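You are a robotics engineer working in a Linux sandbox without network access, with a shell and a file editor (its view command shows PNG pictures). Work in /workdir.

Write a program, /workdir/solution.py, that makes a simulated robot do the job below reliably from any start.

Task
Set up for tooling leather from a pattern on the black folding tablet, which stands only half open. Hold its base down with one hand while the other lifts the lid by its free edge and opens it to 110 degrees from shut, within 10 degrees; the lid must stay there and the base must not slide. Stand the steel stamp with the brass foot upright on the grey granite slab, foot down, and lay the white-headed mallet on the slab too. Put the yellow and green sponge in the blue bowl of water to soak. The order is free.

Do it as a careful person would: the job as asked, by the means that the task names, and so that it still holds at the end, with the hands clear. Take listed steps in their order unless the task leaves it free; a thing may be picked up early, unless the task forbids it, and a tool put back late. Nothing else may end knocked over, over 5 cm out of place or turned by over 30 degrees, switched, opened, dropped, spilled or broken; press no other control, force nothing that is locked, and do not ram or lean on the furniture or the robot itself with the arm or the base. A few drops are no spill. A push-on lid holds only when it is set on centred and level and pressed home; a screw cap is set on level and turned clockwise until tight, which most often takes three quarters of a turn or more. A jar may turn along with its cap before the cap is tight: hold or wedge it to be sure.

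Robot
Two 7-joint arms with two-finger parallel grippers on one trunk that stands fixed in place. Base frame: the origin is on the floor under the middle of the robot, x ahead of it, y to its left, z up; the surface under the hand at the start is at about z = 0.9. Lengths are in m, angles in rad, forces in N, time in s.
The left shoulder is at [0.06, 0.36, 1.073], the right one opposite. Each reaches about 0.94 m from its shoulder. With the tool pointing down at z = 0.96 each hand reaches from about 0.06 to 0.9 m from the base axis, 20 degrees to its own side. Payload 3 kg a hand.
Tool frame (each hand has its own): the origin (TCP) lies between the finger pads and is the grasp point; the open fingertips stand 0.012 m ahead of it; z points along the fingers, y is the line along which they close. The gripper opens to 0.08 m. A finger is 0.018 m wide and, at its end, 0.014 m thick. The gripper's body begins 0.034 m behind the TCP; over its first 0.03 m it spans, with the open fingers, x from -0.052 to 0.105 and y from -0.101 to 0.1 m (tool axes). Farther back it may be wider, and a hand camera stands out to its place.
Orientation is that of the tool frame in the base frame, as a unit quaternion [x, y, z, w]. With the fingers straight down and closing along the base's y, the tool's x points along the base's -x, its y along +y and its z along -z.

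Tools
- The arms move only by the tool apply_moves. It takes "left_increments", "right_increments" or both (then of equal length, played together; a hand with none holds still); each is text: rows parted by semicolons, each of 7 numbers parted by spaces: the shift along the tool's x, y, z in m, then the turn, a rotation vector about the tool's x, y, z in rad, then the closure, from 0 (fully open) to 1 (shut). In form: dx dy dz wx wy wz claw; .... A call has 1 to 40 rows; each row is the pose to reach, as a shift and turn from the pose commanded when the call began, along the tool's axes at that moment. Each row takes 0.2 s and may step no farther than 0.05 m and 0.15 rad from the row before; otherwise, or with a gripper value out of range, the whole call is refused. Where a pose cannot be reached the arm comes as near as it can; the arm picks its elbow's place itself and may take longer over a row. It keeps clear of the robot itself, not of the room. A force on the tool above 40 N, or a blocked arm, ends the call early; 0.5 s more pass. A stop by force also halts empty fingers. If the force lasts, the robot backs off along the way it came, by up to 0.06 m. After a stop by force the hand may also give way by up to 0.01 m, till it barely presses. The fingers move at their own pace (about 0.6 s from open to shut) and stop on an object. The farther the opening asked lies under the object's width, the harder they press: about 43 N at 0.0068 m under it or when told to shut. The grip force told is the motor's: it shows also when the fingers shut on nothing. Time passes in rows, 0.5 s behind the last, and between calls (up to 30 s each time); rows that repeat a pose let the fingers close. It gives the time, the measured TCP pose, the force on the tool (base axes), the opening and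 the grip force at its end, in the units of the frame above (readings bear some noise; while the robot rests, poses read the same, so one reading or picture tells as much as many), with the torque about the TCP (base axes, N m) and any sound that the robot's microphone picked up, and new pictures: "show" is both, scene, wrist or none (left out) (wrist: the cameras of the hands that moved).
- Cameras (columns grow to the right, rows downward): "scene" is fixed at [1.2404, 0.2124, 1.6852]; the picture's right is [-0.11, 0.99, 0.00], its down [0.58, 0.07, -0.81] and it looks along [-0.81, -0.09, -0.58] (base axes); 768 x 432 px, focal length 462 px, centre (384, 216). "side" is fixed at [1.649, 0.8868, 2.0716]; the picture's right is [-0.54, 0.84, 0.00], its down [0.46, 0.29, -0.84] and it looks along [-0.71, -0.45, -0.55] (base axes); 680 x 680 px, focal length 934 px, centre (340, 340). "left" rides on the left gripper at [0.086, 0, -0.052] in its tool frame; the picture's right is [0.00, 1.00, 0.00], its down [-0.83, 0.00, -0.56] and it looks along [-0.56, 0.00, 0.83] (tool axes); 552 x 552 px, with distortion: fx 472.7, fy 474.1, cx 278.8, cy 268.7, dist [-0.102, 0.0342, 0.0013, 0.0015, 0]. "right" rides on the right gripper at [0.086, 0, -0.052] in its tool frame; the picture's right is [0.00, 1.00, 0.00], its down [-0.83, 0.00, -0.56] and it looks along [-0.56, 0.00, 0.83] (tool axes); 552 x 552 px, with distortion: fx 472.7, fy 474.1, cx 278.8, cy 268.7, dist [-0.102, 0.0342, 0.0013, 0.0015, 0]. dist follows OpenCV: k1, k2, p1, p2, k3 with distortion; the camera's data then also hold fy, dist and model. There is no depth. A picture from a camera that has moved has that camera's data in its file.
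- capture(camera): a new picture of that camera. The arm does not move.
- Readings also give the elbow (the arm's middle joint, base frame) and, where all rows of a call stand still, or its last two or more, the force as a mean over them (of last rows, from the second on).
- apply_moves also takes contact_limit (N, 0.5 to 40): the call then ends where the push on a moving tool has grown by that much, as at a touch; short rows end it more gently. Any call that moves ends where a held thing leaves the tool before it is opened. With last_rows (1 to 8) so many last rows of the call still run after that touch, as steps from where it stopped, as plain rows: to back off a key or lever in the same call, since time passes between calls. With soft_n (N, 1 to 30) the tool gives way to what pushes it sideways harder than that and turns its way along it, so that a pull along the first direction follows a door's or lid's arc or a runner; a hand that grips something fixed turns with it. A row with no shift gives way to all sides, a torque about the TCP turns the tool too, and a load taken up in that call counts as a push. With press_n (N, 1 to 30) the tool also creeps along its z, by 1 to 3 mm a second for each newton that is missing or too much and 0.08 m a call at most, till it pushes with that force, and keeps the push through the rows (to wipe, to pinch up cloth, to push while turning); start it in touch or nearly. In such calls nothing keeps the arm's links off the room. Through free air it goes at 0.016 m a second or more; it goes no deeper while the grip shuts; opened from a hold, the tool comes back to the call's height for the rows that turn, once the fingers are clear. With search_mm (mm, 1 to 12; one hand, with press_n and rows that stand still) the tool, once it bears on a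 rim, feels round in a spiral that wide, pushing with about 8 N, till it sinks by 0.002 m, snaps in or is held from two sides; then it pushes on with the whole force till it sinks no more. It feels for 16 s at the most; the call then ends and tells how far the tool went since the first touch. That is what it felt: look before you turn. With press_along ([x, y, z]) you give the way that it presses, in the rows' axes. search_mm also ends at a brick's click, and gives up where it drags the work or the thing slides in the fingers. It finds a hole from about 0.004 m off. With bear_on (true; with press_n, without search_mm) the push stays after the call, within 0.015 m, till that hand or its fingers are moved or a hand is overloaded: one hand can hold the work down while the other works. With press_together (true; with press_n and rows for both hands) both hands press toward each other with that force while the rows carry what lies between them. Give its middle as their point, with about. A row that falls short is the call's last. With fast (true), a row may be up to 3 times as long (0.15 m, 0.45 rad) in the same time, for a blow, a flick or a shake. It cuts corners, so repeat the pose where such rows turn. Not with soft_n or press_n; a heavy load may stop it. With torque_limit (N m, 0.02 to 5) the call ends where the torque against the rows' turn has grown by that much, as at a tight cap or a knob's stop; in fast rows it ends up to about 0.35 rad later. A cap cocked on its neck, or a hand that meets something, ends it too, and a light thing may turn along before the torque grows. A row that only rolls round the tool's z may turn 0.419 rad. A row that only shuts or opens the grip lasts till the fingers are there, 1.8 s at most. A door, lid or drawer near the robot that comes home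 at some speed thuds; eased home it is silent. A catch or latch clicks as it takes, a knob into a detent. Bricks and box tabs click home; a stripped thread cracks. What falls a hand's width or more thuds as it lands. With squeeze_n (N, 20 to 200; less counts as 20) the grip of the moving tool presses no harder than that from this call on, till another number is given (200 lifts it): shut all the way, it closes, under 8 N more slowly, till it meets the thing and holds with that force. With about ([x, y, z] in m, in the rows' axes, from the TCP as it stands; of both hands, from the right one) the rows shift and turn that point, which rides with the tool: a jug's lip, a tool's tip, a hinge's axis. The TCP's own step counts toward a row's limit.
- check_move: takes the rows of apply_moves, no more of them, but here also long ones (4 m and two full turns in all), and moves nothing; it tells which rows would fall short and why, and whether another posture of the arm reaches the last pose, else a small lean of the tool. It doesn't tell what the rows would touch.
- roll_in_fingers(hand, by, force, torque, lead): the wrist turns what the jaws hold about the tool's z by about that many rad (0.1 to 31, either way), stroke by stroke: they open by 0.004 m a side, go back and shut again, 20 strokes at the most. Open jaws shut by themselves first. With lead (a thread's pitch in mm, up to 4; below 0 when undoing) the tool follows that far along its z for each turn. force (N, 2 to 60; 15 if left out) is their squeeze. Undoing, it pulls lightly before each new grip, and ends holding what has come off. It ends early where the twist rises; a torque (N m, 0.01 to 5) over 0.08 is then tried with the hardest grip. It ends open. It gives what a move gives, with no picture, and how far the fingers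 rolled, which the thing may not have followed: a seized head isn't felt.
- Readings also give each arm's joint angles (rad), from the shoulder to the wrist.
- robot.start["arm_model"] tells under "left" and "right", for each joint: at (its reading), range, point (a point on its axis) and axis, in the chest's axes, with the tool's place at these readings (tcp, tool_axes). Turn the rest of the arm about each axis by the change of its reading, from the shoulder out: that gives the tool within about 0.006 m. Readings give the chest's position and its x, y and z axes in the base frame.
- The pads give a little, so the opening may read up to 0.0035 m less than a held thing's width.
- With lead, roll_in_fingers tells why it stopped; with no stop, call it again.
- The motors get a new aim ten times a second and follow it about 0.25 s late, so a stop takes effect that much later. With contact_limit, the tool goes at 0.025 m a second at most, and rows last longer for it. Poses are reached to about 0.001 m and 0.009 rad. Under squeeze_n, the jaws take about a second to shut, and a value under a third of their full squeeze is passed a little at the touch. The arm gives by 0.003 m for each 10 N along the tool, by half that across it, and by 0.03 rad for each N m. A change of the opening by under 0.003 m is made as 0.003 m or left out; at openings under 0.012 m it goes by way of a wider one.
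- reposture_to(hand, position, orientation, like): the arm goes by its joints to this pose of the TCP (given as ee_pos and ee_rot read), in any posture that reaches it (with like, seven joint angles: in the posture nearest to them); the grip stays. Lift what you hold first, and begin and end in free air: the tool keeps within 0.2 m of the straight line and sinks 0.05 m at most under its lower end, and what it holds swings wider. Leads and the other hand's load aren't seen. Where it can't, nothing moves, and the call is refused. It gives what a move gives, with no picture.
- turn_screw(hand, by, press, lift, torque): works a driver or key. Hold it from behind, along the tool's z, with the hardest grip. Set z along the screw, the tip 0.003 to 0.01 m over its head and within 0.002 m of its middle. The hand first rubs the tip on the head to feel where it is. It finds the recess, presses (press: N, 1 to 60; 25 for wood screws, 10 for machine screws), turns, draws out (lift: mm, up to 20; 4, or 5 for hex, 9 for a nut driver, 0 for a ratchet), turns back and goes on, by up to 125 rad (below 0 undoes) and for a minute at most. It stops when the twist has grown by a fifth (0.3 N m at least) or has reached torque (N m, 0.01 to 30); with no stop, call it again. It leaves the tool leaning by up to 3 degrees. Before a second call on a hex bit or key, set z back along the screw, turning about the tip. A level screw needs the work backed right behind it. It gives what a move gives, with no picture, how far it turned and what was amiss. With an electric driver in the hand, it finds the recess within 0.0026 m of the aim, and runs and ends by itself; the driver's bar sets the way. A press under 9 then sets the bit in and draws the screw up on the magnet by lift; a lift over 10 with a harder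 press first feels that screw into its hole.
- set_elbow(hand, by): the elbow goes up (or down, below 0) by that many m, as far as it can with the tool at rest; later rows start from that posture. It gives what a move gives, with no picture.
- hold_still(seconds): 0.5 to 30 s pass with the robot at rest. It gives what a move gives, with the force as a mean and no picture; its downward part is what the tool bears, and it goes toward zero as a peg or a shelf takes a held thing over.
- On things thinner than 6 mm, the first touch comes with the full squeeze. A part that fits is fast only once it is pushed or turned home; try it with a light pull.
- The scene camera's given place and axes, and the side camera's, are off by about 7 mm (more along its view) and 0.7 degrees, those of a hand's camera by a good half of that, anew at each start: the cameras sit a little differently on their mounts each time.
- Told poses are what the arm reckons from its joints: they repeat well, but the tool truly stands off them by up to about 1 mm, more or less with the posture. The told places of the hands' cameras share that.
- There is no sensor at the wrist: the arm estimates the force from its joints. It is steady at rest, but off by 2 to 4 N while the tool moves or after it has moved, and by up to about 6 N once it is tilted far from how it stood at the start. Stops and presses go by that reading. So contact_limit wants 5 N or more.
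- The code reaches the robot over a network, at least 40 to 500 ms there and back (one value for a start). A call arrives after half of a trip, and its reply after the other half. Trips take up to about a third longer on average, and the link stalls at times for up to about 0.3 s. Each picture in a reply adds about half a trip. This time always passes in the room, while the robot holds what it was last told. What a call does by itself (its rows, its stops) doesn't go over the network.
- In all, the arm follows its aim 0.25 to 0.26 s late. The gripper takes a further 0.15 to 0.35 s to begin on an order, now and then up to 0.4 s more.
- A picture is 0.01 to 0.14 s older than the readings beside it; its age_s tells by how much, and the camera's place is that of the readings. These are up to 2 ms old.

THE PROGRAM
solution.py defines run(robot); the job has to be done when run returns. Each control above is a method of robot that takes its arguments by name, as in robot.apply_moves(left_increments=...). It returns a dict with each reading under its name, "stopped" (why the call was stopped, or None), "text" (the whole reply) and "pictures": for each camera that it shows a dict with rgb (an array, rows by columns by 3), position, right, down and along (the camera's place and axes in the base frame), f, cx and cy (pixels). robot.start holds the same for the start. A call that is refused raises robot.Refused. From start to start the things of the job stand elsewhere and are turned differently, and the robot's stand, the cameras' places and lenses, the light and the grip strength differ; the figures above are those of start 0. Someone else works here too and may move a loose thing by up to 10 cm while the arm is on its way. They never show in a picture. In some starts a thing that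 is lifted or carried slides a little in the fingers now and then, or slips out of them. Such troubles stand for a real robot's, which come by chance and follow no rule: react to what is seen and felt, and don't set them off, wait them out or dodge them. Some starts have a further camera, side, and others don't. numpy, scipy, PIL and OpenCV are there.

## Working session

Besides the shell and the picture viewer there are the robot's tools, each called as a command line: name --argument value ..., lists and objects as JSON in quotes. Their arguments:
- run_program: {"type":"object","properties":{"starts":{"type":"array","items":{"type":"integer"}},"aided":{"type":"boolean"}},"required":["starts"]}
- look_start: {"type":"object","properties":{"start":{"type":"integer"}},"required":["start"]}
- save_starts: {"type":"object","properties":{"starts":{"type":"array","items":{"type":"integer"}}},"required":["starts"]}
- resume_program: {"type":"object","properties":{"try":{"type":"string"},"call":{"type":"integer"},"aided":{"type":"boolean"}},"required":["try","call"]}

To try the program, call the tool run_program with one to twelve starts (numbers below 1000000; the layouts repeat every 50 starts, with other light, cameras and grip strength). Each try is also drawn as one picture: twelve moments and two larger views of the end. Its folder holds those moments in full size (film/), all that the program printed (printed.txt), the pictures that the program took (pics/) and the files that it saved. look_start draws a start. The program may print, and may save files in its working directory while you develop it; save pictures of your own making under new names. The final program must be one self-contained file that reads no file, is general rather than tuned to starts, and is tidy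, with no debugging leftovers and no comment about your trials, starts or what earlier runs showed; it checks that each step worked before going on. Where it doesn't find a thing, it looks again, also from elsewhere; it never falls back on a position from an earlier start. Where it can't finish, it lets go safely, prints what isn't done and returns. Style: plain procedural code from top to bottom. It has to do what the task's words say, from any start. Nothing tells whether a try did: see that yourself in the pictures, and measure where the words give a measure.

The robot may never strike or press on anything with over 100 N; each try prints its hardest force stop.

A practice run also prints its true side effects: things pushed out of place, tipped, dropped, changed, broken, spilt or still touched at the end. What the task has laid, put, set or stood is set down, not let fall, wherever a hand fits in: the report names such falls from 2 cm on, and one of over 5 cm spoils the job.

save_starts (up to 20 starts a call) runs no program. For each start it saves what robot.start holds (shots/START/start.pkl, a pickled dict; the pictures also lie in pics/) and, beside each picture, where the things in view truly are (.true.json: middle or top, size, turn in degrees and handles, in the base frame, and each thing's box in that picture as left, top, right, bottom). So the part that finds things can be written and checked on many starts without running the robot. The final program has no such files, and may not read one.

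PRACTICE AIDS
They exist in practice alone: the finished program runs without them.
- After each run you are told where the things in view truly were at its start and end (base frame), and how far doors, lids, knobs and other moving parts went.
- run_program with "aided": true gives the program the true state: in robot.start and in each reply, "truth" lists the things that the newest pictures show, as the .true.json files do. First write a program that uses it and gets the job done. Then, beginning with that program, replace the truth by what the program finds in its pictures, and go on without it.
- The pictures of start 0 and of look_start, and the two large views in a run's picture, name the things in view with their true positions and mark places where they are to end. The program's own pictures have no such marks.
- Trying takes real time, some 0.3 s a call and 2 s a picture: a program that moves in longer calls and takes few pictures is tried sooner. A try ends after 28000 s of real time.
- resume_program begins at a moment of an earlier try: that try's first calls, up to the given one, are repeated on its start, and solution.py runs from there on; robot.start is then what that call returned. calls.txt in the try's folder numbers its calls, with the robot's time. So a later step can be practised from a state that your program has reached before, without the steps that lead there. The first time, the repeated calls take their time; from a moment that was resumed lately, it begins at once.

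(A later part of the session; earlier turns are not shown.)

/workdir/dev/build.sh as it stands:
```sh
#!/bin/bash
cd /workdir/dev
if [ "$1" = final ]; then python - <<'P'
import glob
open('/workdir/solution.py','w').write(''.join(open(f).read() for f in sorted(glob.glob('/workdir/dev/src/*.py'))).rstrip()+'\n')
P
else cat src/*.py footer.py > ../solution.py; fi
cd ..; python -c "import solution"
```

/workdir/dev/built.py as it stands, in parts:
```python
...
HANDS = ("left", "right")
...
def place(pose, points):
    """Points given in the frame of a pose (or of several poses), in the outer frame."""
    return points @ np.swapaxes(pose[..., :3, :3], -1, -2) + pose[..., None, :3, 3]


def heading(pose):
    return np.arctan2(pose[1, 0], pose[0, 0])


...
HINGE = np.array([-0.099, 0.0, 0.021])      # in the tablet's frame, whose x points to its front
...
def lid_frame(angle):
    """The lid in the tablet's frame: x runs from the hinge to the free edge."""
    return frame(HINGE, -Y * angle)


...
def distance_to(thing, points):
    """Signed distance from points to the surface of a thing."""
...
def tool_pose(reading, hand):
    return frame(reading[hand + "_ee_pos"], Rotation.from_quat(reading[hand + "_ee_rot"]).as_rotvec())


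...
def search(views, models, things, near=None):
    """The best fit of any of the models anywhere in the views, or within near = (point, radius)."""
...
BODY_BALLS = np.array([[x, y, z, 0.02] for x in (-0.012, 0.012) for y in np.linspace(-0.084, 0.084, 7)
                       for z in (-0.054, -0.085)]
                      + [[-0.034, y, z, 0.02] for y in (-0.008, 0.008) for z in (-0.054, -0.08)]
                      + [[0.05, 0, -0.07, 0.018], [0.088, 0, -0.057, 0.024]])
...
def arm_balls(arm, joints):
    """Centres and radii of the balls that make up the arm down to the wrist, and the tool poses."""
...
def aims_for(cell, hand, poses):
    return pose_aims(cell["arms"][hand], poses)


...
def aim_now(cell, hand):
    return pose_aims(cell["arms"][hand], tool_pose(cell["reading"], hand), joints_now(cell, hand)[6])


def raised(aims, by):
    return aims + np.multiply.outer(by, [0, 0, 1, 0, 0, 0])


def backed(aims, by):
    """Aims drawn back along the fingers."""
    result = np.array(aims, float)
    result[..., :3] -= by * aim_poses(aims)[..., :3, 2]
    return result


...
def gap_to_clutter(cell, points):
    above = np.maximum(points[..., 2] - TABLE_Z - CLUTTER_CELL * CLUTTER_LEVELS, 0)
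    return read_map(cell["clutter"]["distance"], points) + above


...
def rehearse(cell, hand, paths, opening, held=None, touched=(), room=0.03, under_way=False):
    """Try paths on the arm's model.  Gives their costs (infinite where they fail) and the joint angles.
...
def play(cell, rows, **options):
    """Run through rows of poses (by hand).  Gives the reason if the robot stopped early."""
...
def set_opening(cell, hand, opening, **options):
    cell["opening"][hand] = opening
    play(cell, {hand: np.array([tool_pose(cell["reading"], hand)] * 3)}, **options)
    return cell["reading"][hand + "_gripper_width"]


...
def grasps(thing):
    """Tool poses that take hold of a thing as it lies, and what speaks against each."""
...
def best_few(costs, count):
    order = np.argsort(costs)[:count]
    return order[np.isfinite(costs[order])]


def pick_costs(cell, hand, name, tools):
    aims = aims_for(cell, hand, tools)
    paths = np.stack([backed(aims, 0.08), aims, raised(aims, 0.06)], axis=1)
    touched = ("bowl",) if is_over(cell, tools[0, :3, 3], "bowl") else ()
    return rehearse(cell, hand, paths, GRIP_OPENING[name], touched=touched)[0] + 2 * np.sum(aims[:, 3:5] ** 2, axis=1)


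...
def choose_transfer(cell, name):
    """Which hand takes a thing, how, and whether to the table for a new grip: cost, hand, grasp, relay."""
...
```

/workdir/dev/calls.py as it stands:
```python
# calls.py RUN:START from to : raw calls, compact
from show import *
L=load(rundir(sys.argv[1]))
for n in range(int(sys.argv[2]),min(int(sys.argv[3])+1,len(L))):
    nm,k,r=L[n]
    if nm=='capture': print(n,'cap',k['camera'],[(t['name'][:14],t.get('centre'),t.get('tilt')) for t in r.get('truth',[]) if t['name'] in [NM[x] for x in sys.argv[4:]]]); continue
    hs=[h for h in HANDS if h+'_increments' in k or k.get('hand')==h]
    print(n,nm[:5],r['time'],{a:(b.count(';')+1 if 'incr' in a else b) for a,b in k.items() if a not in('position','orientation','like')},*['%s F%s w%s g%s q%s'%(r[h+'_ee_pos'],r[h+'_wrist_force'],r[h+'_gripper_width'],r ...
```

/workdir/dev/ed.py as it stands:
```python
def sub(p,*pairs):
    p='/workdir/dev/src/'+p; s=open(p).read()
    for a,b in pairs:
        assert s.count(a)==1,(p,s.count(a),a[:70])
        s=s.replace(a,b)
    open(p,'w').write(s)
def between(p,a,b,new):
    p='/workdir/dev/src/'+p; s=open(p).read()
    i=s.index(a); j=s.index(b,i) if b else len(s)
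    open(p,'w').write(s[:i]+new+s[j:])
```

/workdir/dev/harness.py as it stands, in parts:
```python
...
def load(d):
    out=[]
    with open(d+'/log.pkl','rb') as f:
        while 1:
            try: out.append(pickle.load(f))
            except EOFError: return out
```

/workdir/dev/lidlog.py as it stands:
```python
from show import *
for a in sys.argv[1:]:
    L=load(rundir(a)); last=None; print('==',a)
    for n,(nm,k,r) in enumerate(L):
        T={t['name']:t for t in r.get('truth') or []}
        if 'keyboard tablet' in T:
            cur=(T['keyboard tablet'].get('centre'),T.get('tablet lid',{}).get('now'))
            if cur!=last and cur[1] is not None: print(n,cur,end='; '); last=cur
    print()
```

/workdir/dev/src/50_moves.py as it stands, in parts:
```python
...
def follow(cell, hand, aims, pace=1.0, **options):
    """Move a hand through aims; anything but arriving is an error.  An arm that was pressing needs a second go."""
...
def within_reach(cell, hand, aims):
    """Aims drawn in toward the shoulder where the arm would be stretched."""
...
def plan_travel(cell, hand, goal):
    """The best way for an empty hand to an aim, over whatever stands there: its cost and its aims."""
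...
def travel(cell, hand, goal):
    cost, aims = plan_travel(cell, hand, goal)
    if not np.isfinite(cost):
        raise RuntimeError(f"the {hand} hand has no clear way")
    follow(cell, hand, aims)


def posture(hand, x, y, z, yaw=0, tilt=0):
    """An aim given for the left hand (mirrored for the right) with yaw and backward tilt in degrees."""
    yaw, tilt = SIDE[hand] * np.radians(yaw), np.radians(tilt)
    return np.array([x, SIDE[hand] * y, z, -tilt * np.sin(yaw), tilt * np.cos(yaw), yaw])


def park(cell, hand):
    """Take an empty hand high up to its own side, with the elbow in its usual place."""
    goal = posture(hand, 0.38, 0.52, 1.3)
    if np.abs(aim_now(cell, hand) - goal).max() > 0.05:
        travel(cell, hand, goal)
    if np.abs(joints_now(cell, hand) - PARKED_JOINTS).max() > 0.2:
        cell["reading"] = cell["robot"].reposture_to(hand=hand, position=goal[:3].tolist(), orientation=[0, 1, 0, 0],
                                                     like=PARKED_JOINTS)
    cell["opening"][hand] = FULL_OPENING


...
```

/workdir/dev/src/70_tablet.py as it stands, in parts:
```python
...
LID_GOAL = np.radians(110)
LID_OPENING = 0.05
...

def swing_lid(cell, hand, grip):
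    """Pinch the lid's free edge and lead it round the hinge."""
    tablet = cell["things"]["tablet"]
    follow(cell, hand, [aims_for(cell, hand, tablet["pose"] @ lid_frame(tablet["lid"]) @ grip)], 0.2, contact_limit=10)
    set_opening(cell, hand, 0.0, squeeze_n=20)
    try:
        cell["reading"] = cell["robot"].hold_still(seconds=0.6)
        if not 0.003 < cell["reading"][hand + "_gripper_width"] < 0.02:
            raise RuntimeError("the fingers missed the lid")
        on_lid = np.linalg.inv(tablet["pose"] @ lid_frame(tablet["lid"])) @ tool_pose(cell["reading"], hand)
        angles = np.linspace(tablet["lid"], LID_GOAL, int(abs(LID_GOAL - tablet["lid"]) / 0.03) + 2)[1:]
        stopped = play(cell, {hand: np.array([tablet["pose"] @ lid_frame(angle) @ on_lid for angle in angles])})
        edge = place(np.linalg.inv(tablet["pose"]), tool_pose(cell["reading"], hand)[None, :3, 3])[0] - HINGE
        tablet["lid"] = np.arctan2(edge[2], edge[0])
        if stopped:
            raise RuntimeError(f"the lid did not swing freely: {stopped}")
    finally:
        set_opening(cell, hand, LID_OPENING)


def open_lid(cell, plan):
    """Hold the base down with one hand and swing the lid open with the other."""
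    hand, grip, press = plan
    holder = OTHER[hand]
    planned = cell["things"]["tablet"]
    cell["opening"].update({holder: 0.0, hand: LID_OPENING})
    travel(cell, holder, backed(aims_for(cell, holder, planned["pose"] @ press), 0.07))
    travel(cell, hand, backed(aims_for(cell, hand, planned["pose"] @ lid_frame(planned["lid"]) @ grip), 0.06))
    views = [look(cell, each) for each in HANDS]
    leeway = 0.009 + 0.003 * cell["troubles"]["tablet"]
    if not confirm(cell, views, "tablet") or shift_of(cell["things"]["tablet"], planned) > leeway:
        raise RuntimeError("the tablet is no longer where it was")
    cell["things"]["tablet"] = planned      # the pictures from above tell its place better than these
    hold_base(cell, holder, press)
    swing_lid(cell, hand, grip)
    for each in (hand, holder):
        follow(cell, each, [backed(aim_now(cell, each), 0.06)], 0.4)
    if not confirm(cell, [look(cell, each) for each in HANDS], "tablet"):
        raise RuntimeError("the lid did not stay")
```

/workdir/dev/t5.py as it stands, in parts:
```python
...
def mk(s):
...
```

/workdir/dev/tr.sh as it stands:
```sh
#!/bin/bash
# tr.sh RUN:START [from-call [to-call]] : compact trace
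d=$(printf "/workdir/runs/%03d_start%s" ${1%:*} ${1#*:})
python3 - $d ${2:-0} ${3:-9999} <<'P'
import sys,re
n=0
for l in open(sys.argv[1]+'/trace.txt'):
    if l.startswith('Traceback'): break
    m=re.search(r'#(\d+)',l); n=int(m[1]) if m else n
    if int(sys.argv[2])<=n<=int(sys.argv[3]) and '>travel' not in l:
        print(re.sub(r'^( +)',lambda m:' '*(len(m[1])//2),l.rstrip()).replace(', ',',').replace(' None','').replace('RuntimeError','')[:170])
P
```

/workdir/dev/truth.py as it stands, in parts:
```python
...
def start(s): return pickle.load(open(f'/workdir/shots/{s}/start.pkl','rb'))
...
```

View /workdir/dev/m.png

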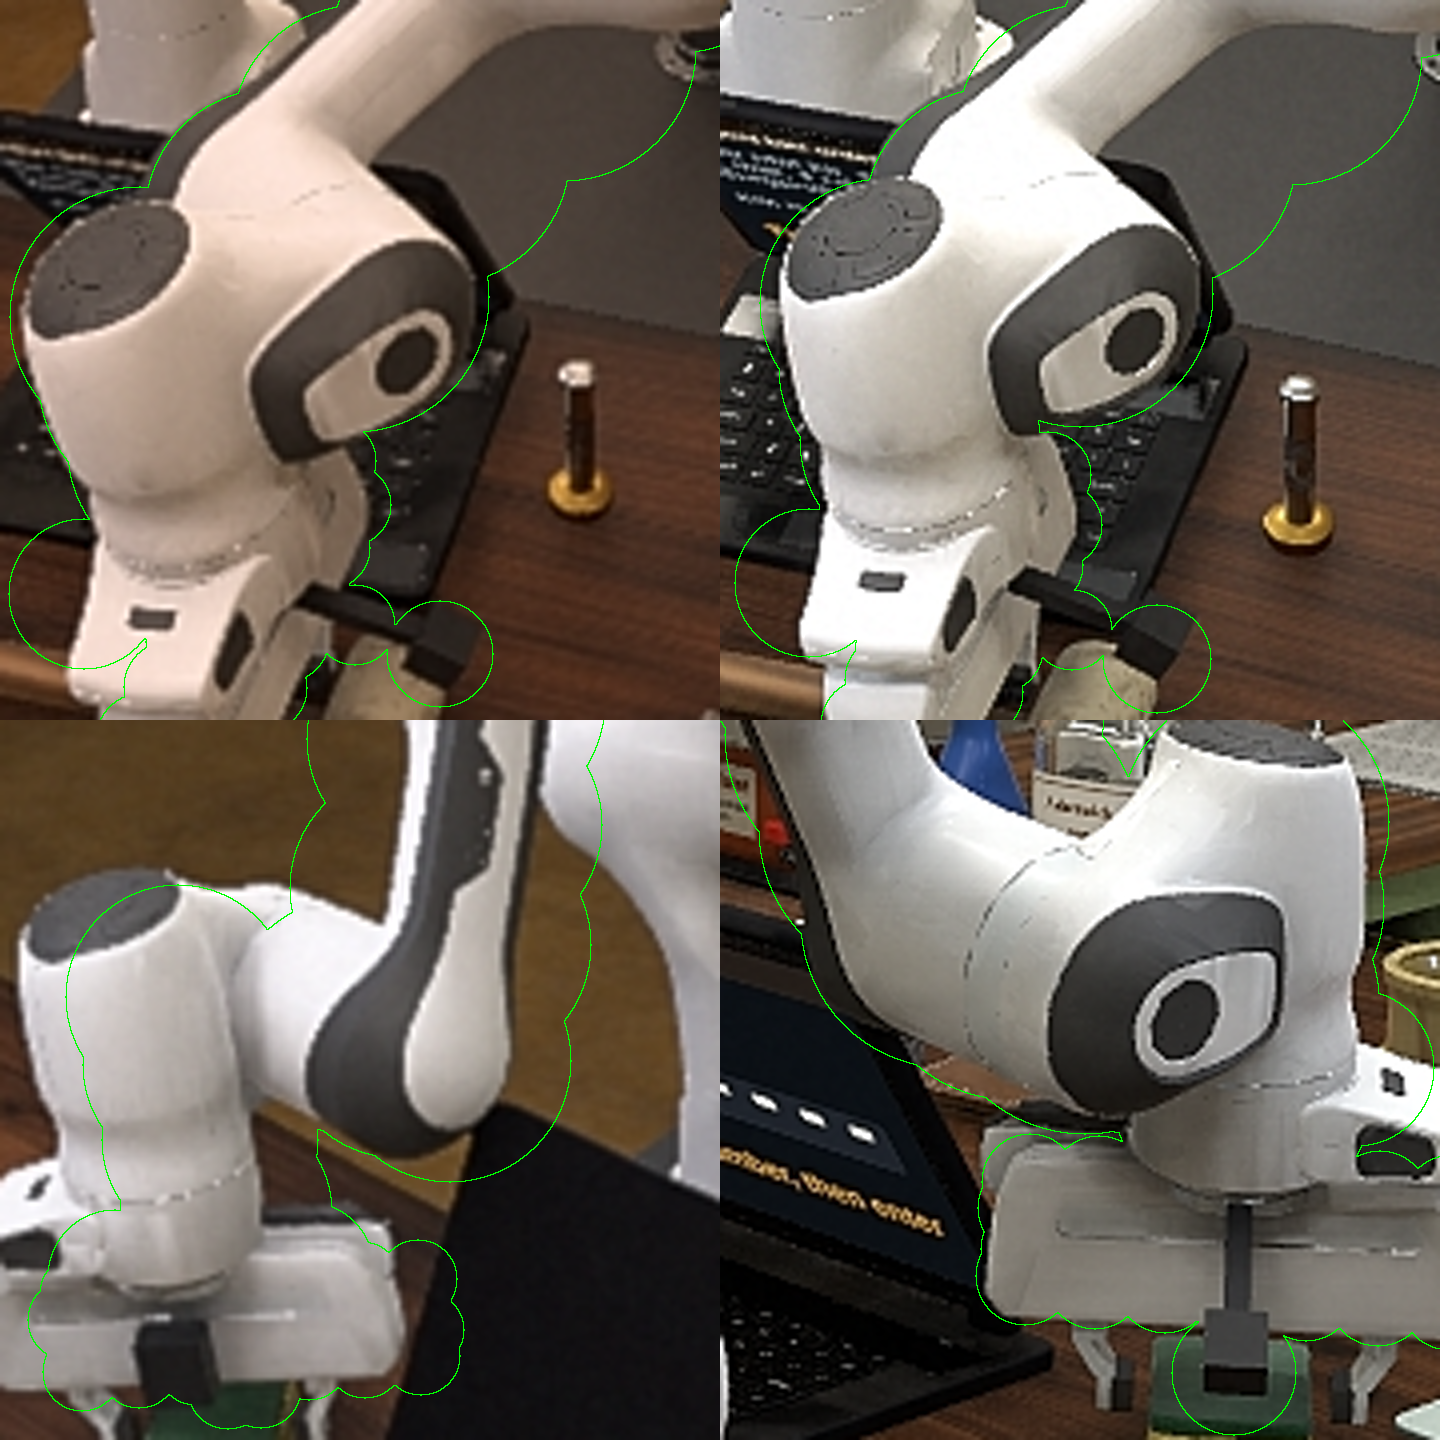

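```bash
cd /workdir/dev; cat > /tmp/e.py <<'E'
import sys; sys.path.insert(0,'/workdir/dev')
from ed import *
sub('50_moves.py',('''    goal = posture(hand, 0.38, 0.52, 1.3)
    if np.abs(aim_now(cell, hand) - goal).max() > 0.05:
        travel(cell, hand, goal)
''','''    start, goal = aim_now(cell, hand), posture(hand, 0.38, 0.52, 1.3)
    if np.abs(start - goal).max() > 0.05:
        cost, aims = plan_travel(cell, hand, goal)
        if np.isfinite(cost):
            follow(cell, hand, aims)
        else:
            # With no way found, the hand feels its way up, and from there the arm goes by its joints.
            above = within_reach(cell, hand, np.array([*start[:2], goal[2], 0, 0, start[5]]))
            follow(cell, hand, plan_travel(cell, hand, above)[1], 0.3, contact_limit=15)
'''))
E
python /tmp/e.py; cat > touch.py <<'E'
# any motion of the tablet/slab/bowl outside the lid swing, and the least model gap (arm body to things) at call ends
from show import *
for d in sys.argv[1:]:
    L=load(d); cell=pickle.load(open(d+'/cell.pkl','rb')); last=None; out=[]
    tr=open(d+'/trace.txt').read(); m=re.search(r'>hold_base #(\d+)',tr); n0=int(m[1]) if m else 9999
    first=None
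    for n,(nm,k,r) in enumerate(L):
        T={t['name']:t for t in r.get('truth') or []}
        if 'keyboard tablet' in T and 'tablet lid' in T and T['tablet lid'].get('now') is not None:
            cur=np.r_[np.array(T['keyboard tablet']['centre'][:2])*1000,T['tablet lid']['now']]
            if first is None: first=cur
            if last is not None and (n<=n0 and np.abs(cur-last).max()>0.3 or np.abs(cur-last)[:2].max()>1.5): out.append('#%d%s %s'%(n,'*' if n>n0 else '',(cur-last).round(1)))
            last=cur
    print(d[-11:],'end',(last-first).round(1) if last is not None else None,*out[:5])
E
python touch.py ../runs/01[4567]_start* 2>&1 | cut -c1-160
```

```text
Traceback (most recent call last):
  File "/workdir/dev/touch.py", line 4, in <module>
    L=load(d); cell=pickle.load(open(d+'/cell.pkl','rb')); last=None; out=[]
  File "/workdir/dev/harness.py", line 14, in load
    with open(d+'/log.pkl','rb') as f:
         ~~~~^^^^^^^^^^^^^^^^^^^
FileNotFoundError: [Errno 2] No such file or directory: '../runs/014_start7/log.pkl'
```

```bash
cd /workdir/dev; python touch.py $(ls ../runs/01[3567]_start*/cell.pkl | xargs -n1 dirname) 2>&1 | cut -c1-160; (timeout 560 python t5.py 0 25 x > o1.txt 2>&1 &) ; timeout 500 python t5.py 25 50 x > o2.txt 2>&1; sleep 20; cat o1.txt o2.txt | sed 's/([0-9]*)//g'
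```

```text
/013_start1 end [ 1.   0.  50.1]
013_start11 end [ 1.  -1.  50.6]
013_start14 end [ 1.   0.  50.6]
013_start15 end [-2.   3.  50.3] #118* [-3.  4.  0.]
/013_start2 end [ 0.   0.  50.1]
/013_start5 end [ 0. -1. 51.]
/013_start7 end [ 0.   0.  50.7]
/013_start8 end [ 0.  -1.  50.4]
015_start12 end [ 1.   0.  50.5]
015_start13 end [ 1.   0.  50.7]
015_start16 end [ 0.  -1.  50.2]
015_start18 end [ 0.  -1.  50.6]
015_start19 end [ 1.   0.  50.3]
015_start20 end [ 0.   0.  50.6]
015_start21 end [ 0.  -1.  50.4]
015_start22 end [ 0.  -1.  50.4]
016_start23 end [ 1.   0.  50.5]
016_start25 end [ 1.   0.  50.5]
016_start26 end [ 0.   1.  50.2] #41 [ 0.   0.  -1.6]
016_start29 end [ 0.   0.  50.5]
016_start30 end [ 0.   0.  50.6]
016_start31 end [ 1.  -1.  50.4]
016_start32 end [ 0.   0.  50.7]
016_start34 end [ 1.  0. 50.]
017_start35 end [ 0.   0.  50.6]
017_start36 end [ 1.  -1.  50.8]
017_start37 end [ 0.   0.  50.9]
017_start38 end [-6.  1. 50.] #42 [-4.   1.  -1.8] #43 [-2.   0.  -0.3]
017_start39 end [ 6.   3.  48.9] #154 [ 2.   4.  -2.8] #215 [2. 0. 0.] #225* [2.  0.  1.5]
017_start40 end [ 0.   0.  50.4]
017_start41 end [ 0.   0.  50.1]
017_start42 end [0. 0. 0.]
0 ma 1.4r st 1.0l sp 4.1l ta 3.0 l | 1 ma 0.6r st 1.0r sp 2.6r ta 1.4 r | 2 ma 0.4l st 1.0l sp 4.2rR ta 1.2 r | 3 ma 5.0rR st 1.1l sp 4.5rR ta 1.5 r | 4 ma 2.0l st 1.3l sp 2.2l ta 3.0 r | 5 ma 0.7l st 1.2l sp 3.8l ta 3.0 l | 6 ma 1.9r st 1.3r sp 4.3rR ta 2.5 l | 7 ma 0.8l st 1.0r sp 5.1rR ta 3.0 l | 8 ma 2.0l st 1.1r sp 3.7r ta 3.0 l | 9 ma 2.6rR st 1.2r sp 4.0rR ta 3.0 l | 10 ma 4.0rR st 1.0l sp 1.8r ta 3.0 l | 11 ma 1.1r st 1.1r sp 3.7r ta 3.0 l | 12 ma 1.9l st 1.1l sp 2.1r ta 3.0 l | 13 ma 2.2r st 1.1l sp 2.2r ta 3.0 l | 14 ma 3.8rR st 1.3r sp 1.9r ta 3.0 l | 15 ma 9.8rR st 1.2l sp 4.2r ta 2.1 r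 | 16 ma 0.4l st 1.1l sp 3.9rR ta 2.4 r | 17 ma 2.9l st 1.2l sp 3.9rR ta 1.8 r | 18 ma 1.2r st 1.0r sp 4.7rR ta 3.0 l | 19 ma 0.1l st 1.3l sp 4.4rR ta 1.2 r | 20 ma 0.2l st 1.2l sp 4.6rR ta 3.0 l | 21 ma 11.8rR st 1.0r sp 4.8rR ta 1.5 r | 22 ma 4.0rR st 1.0r sp 2.2r ta 1.6 r | 23 ma 0.8l st 1.0l sp 2.5r ta 3.0 l | 25 ma 1.5r st 1.1l sp 3.6rR ta 3.0 r | 26 ma 4.5rR st 1.0r sp 3.3r ta 1.6 r | 27 ma 3.6r st 2.2l sp 3.3l ta 3.0 l | 28 ma 4.1rR st 1.4l sp 3.0r ta 3.0 l | 29 ma 0.7l st 1.3r sp 1.7r ta 3.0 l | 30 ma 3.0rR st 1.1l sp 3.9r ta 3.0 l | 31 ma 2.9l st 1.0l sp 3.5rR ta 1.0 r | 32 ma 3.3rR st 1.2l sp 1.2r ta 3.1 l | 33 ma 3.2l st 1.0r sp 4.6rR ta 3.0 l | 34 ma 0.3l st 1.0r sp 4.5rR ta 1.7 r | 35 ma 1.8l st 1.1l sp 4.4rR ta 3.0 l | 36 ma 0.2l st 1.1l sp 4.3rR ta 3.1 r | 37 ma -0.0l st 1.0r sp 2.0r ta 2.8 l | 38 ma 0.5l st 1.3l sp 4.9rR ta 3.0 l | 39 ma 2.3rR st 1.0l sp 5.0rR ta 1.2 r | 40 ma 0.4l st 1.0l sp 4.2l ta 3.0 l | 41 ma 1.5r st 1.1l sp 2.8r ta 1.2 r | 42 ma 0.6r st 1.0r sp 4.6rR ta 3.1 l | 43 ma 0.2l st 1.4r sp 5.0rR ta 3.1 r | 44 ma 2.4r st 1.1l sp 8.0rR ta 3.0 l | 45 ma 2.3rR st 1.3l sp 2.1r ta 1.1 r | 46 ma 1.2r st 1.0r sp 4.2rR ta 1.9 r | 47 ma 0.4l st 1.0r sp 4.2rR ta 3.0 l | 48 ma 0.1l st 1.2l sp 4.7rR ta 2.9 r | 49 ma 0.4l st 1.3l sp 2.1l ta 3.0 l | 
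```

```bash
cd /workdir/dev; cat > z8.py <<'E'
from t5 import *
for s in map(int,sys.argv[2:]):
    cell=mk(s); n=sys.argv[1]; th=cell['things'][n]; t=cell['things']['tablet']
    print(s,n,th['pose'][:3,3],np.degrees(heading(th['pose'])).round(),'tablet',t['pose'][:2,3],np.degrees(heading(t['pose'])).round())
    tools,extra=grasps(th)
    for h in HANDS:
        c=extra+pick_costs(cell,h,n,tools)
        for k in best_few(c,2):
            aim=aims_for(cell,h,tools[k]); _,tr=rehearse(cell,h,np.array([[backed(aim,0.08),aim]]),0.05)
            C,r,T=arm_balls(cell['arms'][h],tr[0]); C=np.concatenate([C,place(T,BODY_BALLS[:,:3])],axis=1); r=np.r_[r,BODY_BALLS[:,3]]
            g=distance_to(t,C)-r; gc=gap_to_clutter(cell,C)-r
            print('  ',h,c[k].round(1),'aim',aim.round(2),'tablet gap %.3f ball %d'%(g.min(),np.argmin(g.min(axis=0))),'clutter %.3f'%gc.min(),'n ok',np.isfinite(c).sum())
    print('  ',choose_transfer(cell,n)[:2])
E
python z8.py mallet 15 21 3 26 10; python z8.py sponge 44
```

```text
15 mallet [ 0.7379 -0.0817  0.925 ] -91.0 tablet [ 0.5   -0.174] 123.0
   right 3.3 aim [ 0.74 -0.14  0.92  0.33  0.33 -1.64] tablet gap 0.009 ball 21 clutter 0.011 n ok 2
   right 3.4 aim [ 0.74 -0.16  0.92  0.33  0.33 -1.64] tablet gap 0.012 ball 35 clutter 0.017 n ok 2
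   (np.float64(9.79457913533674), 'right')
21 mallet [ 0.6586 -0.1198  0.925 ] -93.0 tablet [ 0.378 -0.18 ] 95.0
   right 7.0 aim [ 0.65 -0.19  0.92  0.31 -0.02 -1.62] tablet gap 0.014 ball 6 clutter -0.010 n ok 36
   right 7.0 aim [ 0.66 -0.18  0.92  0.31 -0.02 -1.62] tablet gap 0.011 ball 6 clutter -0.011 n ok 36
   (np.float64(11.80530861590597), 'right')
3 mallet [ 0.5881 -0.2383  0.925 ] 89.0 tablet [ 0.37  -0.109] 87.0
   right 1.7 aim [ 0.59 -0.2   0.92  0.01  0.35  1.55] tablet gap 0.009 ball 33 clutter 0.060 n ok 8
   right 2.2 aim [ 0.59 -0.2   0.92  0.01  0.35 -1.59] tablet gap 0.009 ball 35 clutter 0.060 n ok 8
   (np.float64(5.0477852336115685), 'right')
26 mallet [ 0.7102 -0.0985  0.925 ] -112.0 tablet [ 0.392 -0.102] 111.0
   right 1.1 aim [ 0.69 -0.14  0.92  0.15 -0.06  1.19] tablet gap 0.031 ball 6 clutter 0.016 n ok 31
   right 1.2 aim [ 0.69 -0.14  0.92  0.   -0.    1.19] tablet gap 0.026 ball 6 clutter 0.016 n ok 31
   (np.float64(4.537787014109767), 'right')
10 mallet [ 0.7733 -0.25    0.925 ] 180.0 tablet [ 0.385 -0.134] 3.0
   right 0.9 aim [ 0.72 -0.25  0.92  0.   -0.16  0.  ] tablet gap 0.066 ball 8 clutter 0.030 n ok 84
   right 0.9 aim [ 0.72 -0.25  0.92 -0.17 -0.16  0.01] tablet gap 0.055 ball 8 clutter 0.031 n ok 84
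   (np.float64(3.9985768899731737), 'right')
44 sponge [ 0.383 -0.385  0.916] 166.0 tablet [ 0.45 -0.15] 0.0
   right 3.0 aim [ 0.38 -0.38  0.93  0.23  0.38  2.93] tablet gap 0.012 ball 21 clutter 0.143 n ok 8
   right 3.0 aim [ 0.38 -0.38  0.93  0.23  0.38 -0.21] tablet gap 0.012 ball 47 clutter 0.150 n ok 8
   (np.float64(8.004967421626555), 'right')
```

```bash
cd /workdir/dev; ./tr.sh 13:15 108 126 | cut -c1-170; python calls.py 13:15 114 120 | cut -c1-260; python lidlog.py 13:15 | cut -c1-500
```

```text
  <follow #108 l [0.3591,-0.1597,0.9409] F[-1.2,0.2,0.4] w0.0 g9.5
  <feel_down #109 True l [0.3589,-0.1594,0.9281] F[-0.4,-0.2,1.3] w0.0 g9.3
 >swing_lid #110 t=227.1  right P[0.222,-0.04,0.0][-69.3,-69.3,69.3]
  <follow #111 r [0.5253,-0.1415,1.1128] F[-0.7,2.3,0.9] w0.0499 g0.0
  <set_opening #112 0.0115 r [0.5255,-0.141,1.1131] F[1.1,1.7,0.3] w0.0115 g17.0
  <set_opening #116 0.0506 r [0.6293,-0.2988,1.1301] F[0.7,1.9,-0.8] w0.0506 g0.1
 <follow #117 r [0.6419,-0.3164,1.1847] F[-1.4,-1.0,-1.1] w0.0506 g0.1
 !follow ('the left hand did not arrive: it fell short')
!open_lid ('the left hand did not arrive: it fell short')
>get_clear #118 t=246.9
  <follow #119 r [0.379,-0.5194,1.3] F[-1.2,0.7,1.0] w0.0506 g0.1
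  <follow #122 l [0.3804,0.5204,1.2997] F[1.1,0.7,2.3] w0.0 g9.5
>find_again #122 t=261.4  tablet right
  <follow #123 r [0.3879,-0.2197,1.25] F[0.0,-0.1,-0.1] w0.08 g0.0
  <follow #126 r [0.4029,-0.1026,1.2503] F[-1.4,-2.2,0.5] w0.08 g0.0
114 apply 238.1 {'right_increments': 15} [0.5743, -0.2163, 1.1425] F[-3.1, 5.2, -1.1] w0.0115 g17.8 q[0.18, -0.1, 0.12, 2.01, -0.09, 1.21, -0.25] 
115 apply 241.7 {'right_increments': 15} [0.6294, -0.2986, 1.1304] F[-3.8, 1.2, 2.7] w0.0115 g16.6 q[0.03, 0.16, -0.02, 1.7, 0.3, 1.49, -0.63] 
116 apply 243.7 {'right_increments': 3} [0.6293, -0.2988, 1.1301] F[0.7, 1.9, -0.8] w0.0506 g0.1 q[0.03, 0.16, -0.02, 1.7, 0.3, 1.49, -0.63] 
117 apply 245.3 {'right_increments': 5} [0.6419, -0.3164, 1.1847] F[-1.4, -1.0, -1.1] w0.0506 g0.1 q[0.0, 0.21, -0.04, 1.49, 0.3, 1.66, -0.62] 
118 apply 246.9 {'left_increments': 5} [0.343, -0.1334, 0.9665] F[-1.6, 0.2, -0.1] w0.0 g9.3 q[1.44, 0.1, -0.38, 2.48, 0.03, 0.04, -2.57] 
119 apply 250.2 {'right_increments': 13} [0.379, -0.5194, 1.3] F[-1.2, 0.7, 1.0] w0.0506 g0.1 q[-0.21, -0.59, -0.17, 2.04, -0.09, 1.68, -0.36] 
120 repos 251.5 {'hand': 'right'} [0.3799, -0.52, 1.3003] F[-0.5, 0.7, 1.2] w0.0506 g0.1 q[0.07, -0.63, -0.34, 2.03, -0.2, 1.7, -0.24] 
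== 13:15
0 ([0.5, -0.174, 0.913], 59.8); 110 ([0.5, -0.174, 0.913], 59.7); 112 ([0.5, -0.174, 0.913], 59.6); 114 ([0.5, -0.175, 0.913], 84.0); 115 ([0.501, -0.175, 0.913], 110.0); 117 ([0.501, -0.175, 0.913], 110.1); 118 ([0.498, -0.171, 0.913], 110.1); 
```

```bash
cd /workdir/dev; cat > /tmp/e.py <<'E'
import sys; sys.path.insert(0,'/workdir/dev')
from ed import *
between('70_tablet.py','''    set_opening(cell, hand, 0.0, squeeze_n=20)
''','''def open_lid(''','''    set_opening(cell, hand, 0.0, squeeze_n=20)
    cell["reading"] = cell["robot"].hold_still(seconds=0.6)
    if not 0.003 < cell["reading"][hand + "_gripper_width"] < 0.02:
        raise RuntimeError("the fingers missed the lid")
    on_lid = np.linalg.inv(tablet["pose"] @ lid_frame(tablet["lid"])) @ tool_pose(cell["reading"], hand)
    angles = np.linspace(tablet["lid"], LID_GOAL, int(abs(LID_GOAL - tablet["lid"]) / 0.03) + 2)[1:]
    stopped = play(cell, {hand: np.array([tablet["pose"] @ lid_frame(angle) @ on_lid for angle in angles])})
    edge = place(np.linalg.inv(tablet["pose"]), tool_pose(cell["reading"], hand)[None, :3, 3])[0] - HINGE
    tablet["lid"] = np.arctan2(edge[2], edge[0])
    if stopped:
        raise RuntimeError(f"the lid did not swing freely: {stopped}")


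''')
sub('70_tablet.py',('''    swing_lid(cell, hand, grip)
    for each in (hand, holder):
        follow(cell, each, [backed(aim_now(cell, each), 0.06)], 0.4)
''','''    try:
        swing_lid(cell, hand, grip)
    finally:
        set_opening(cell, hand, LID_OPENING)
        follow(cell, hand, [backed(aim_now(cell, hand), 0.06)], 0.4)
        # The pressing fingers go straight up first, or they would drag the base along.
        follow(cell, holder, [raised(aim_now(cell, holder), 0.02)], 0.1)
    follow(cell, holder, [backed(aim_now(cell, holder), 0.045)], 0.4)
'''))
E
python /tmp/e.py; echo '{}' > inject.json; ./build.sh
```

```text
(no output)
```

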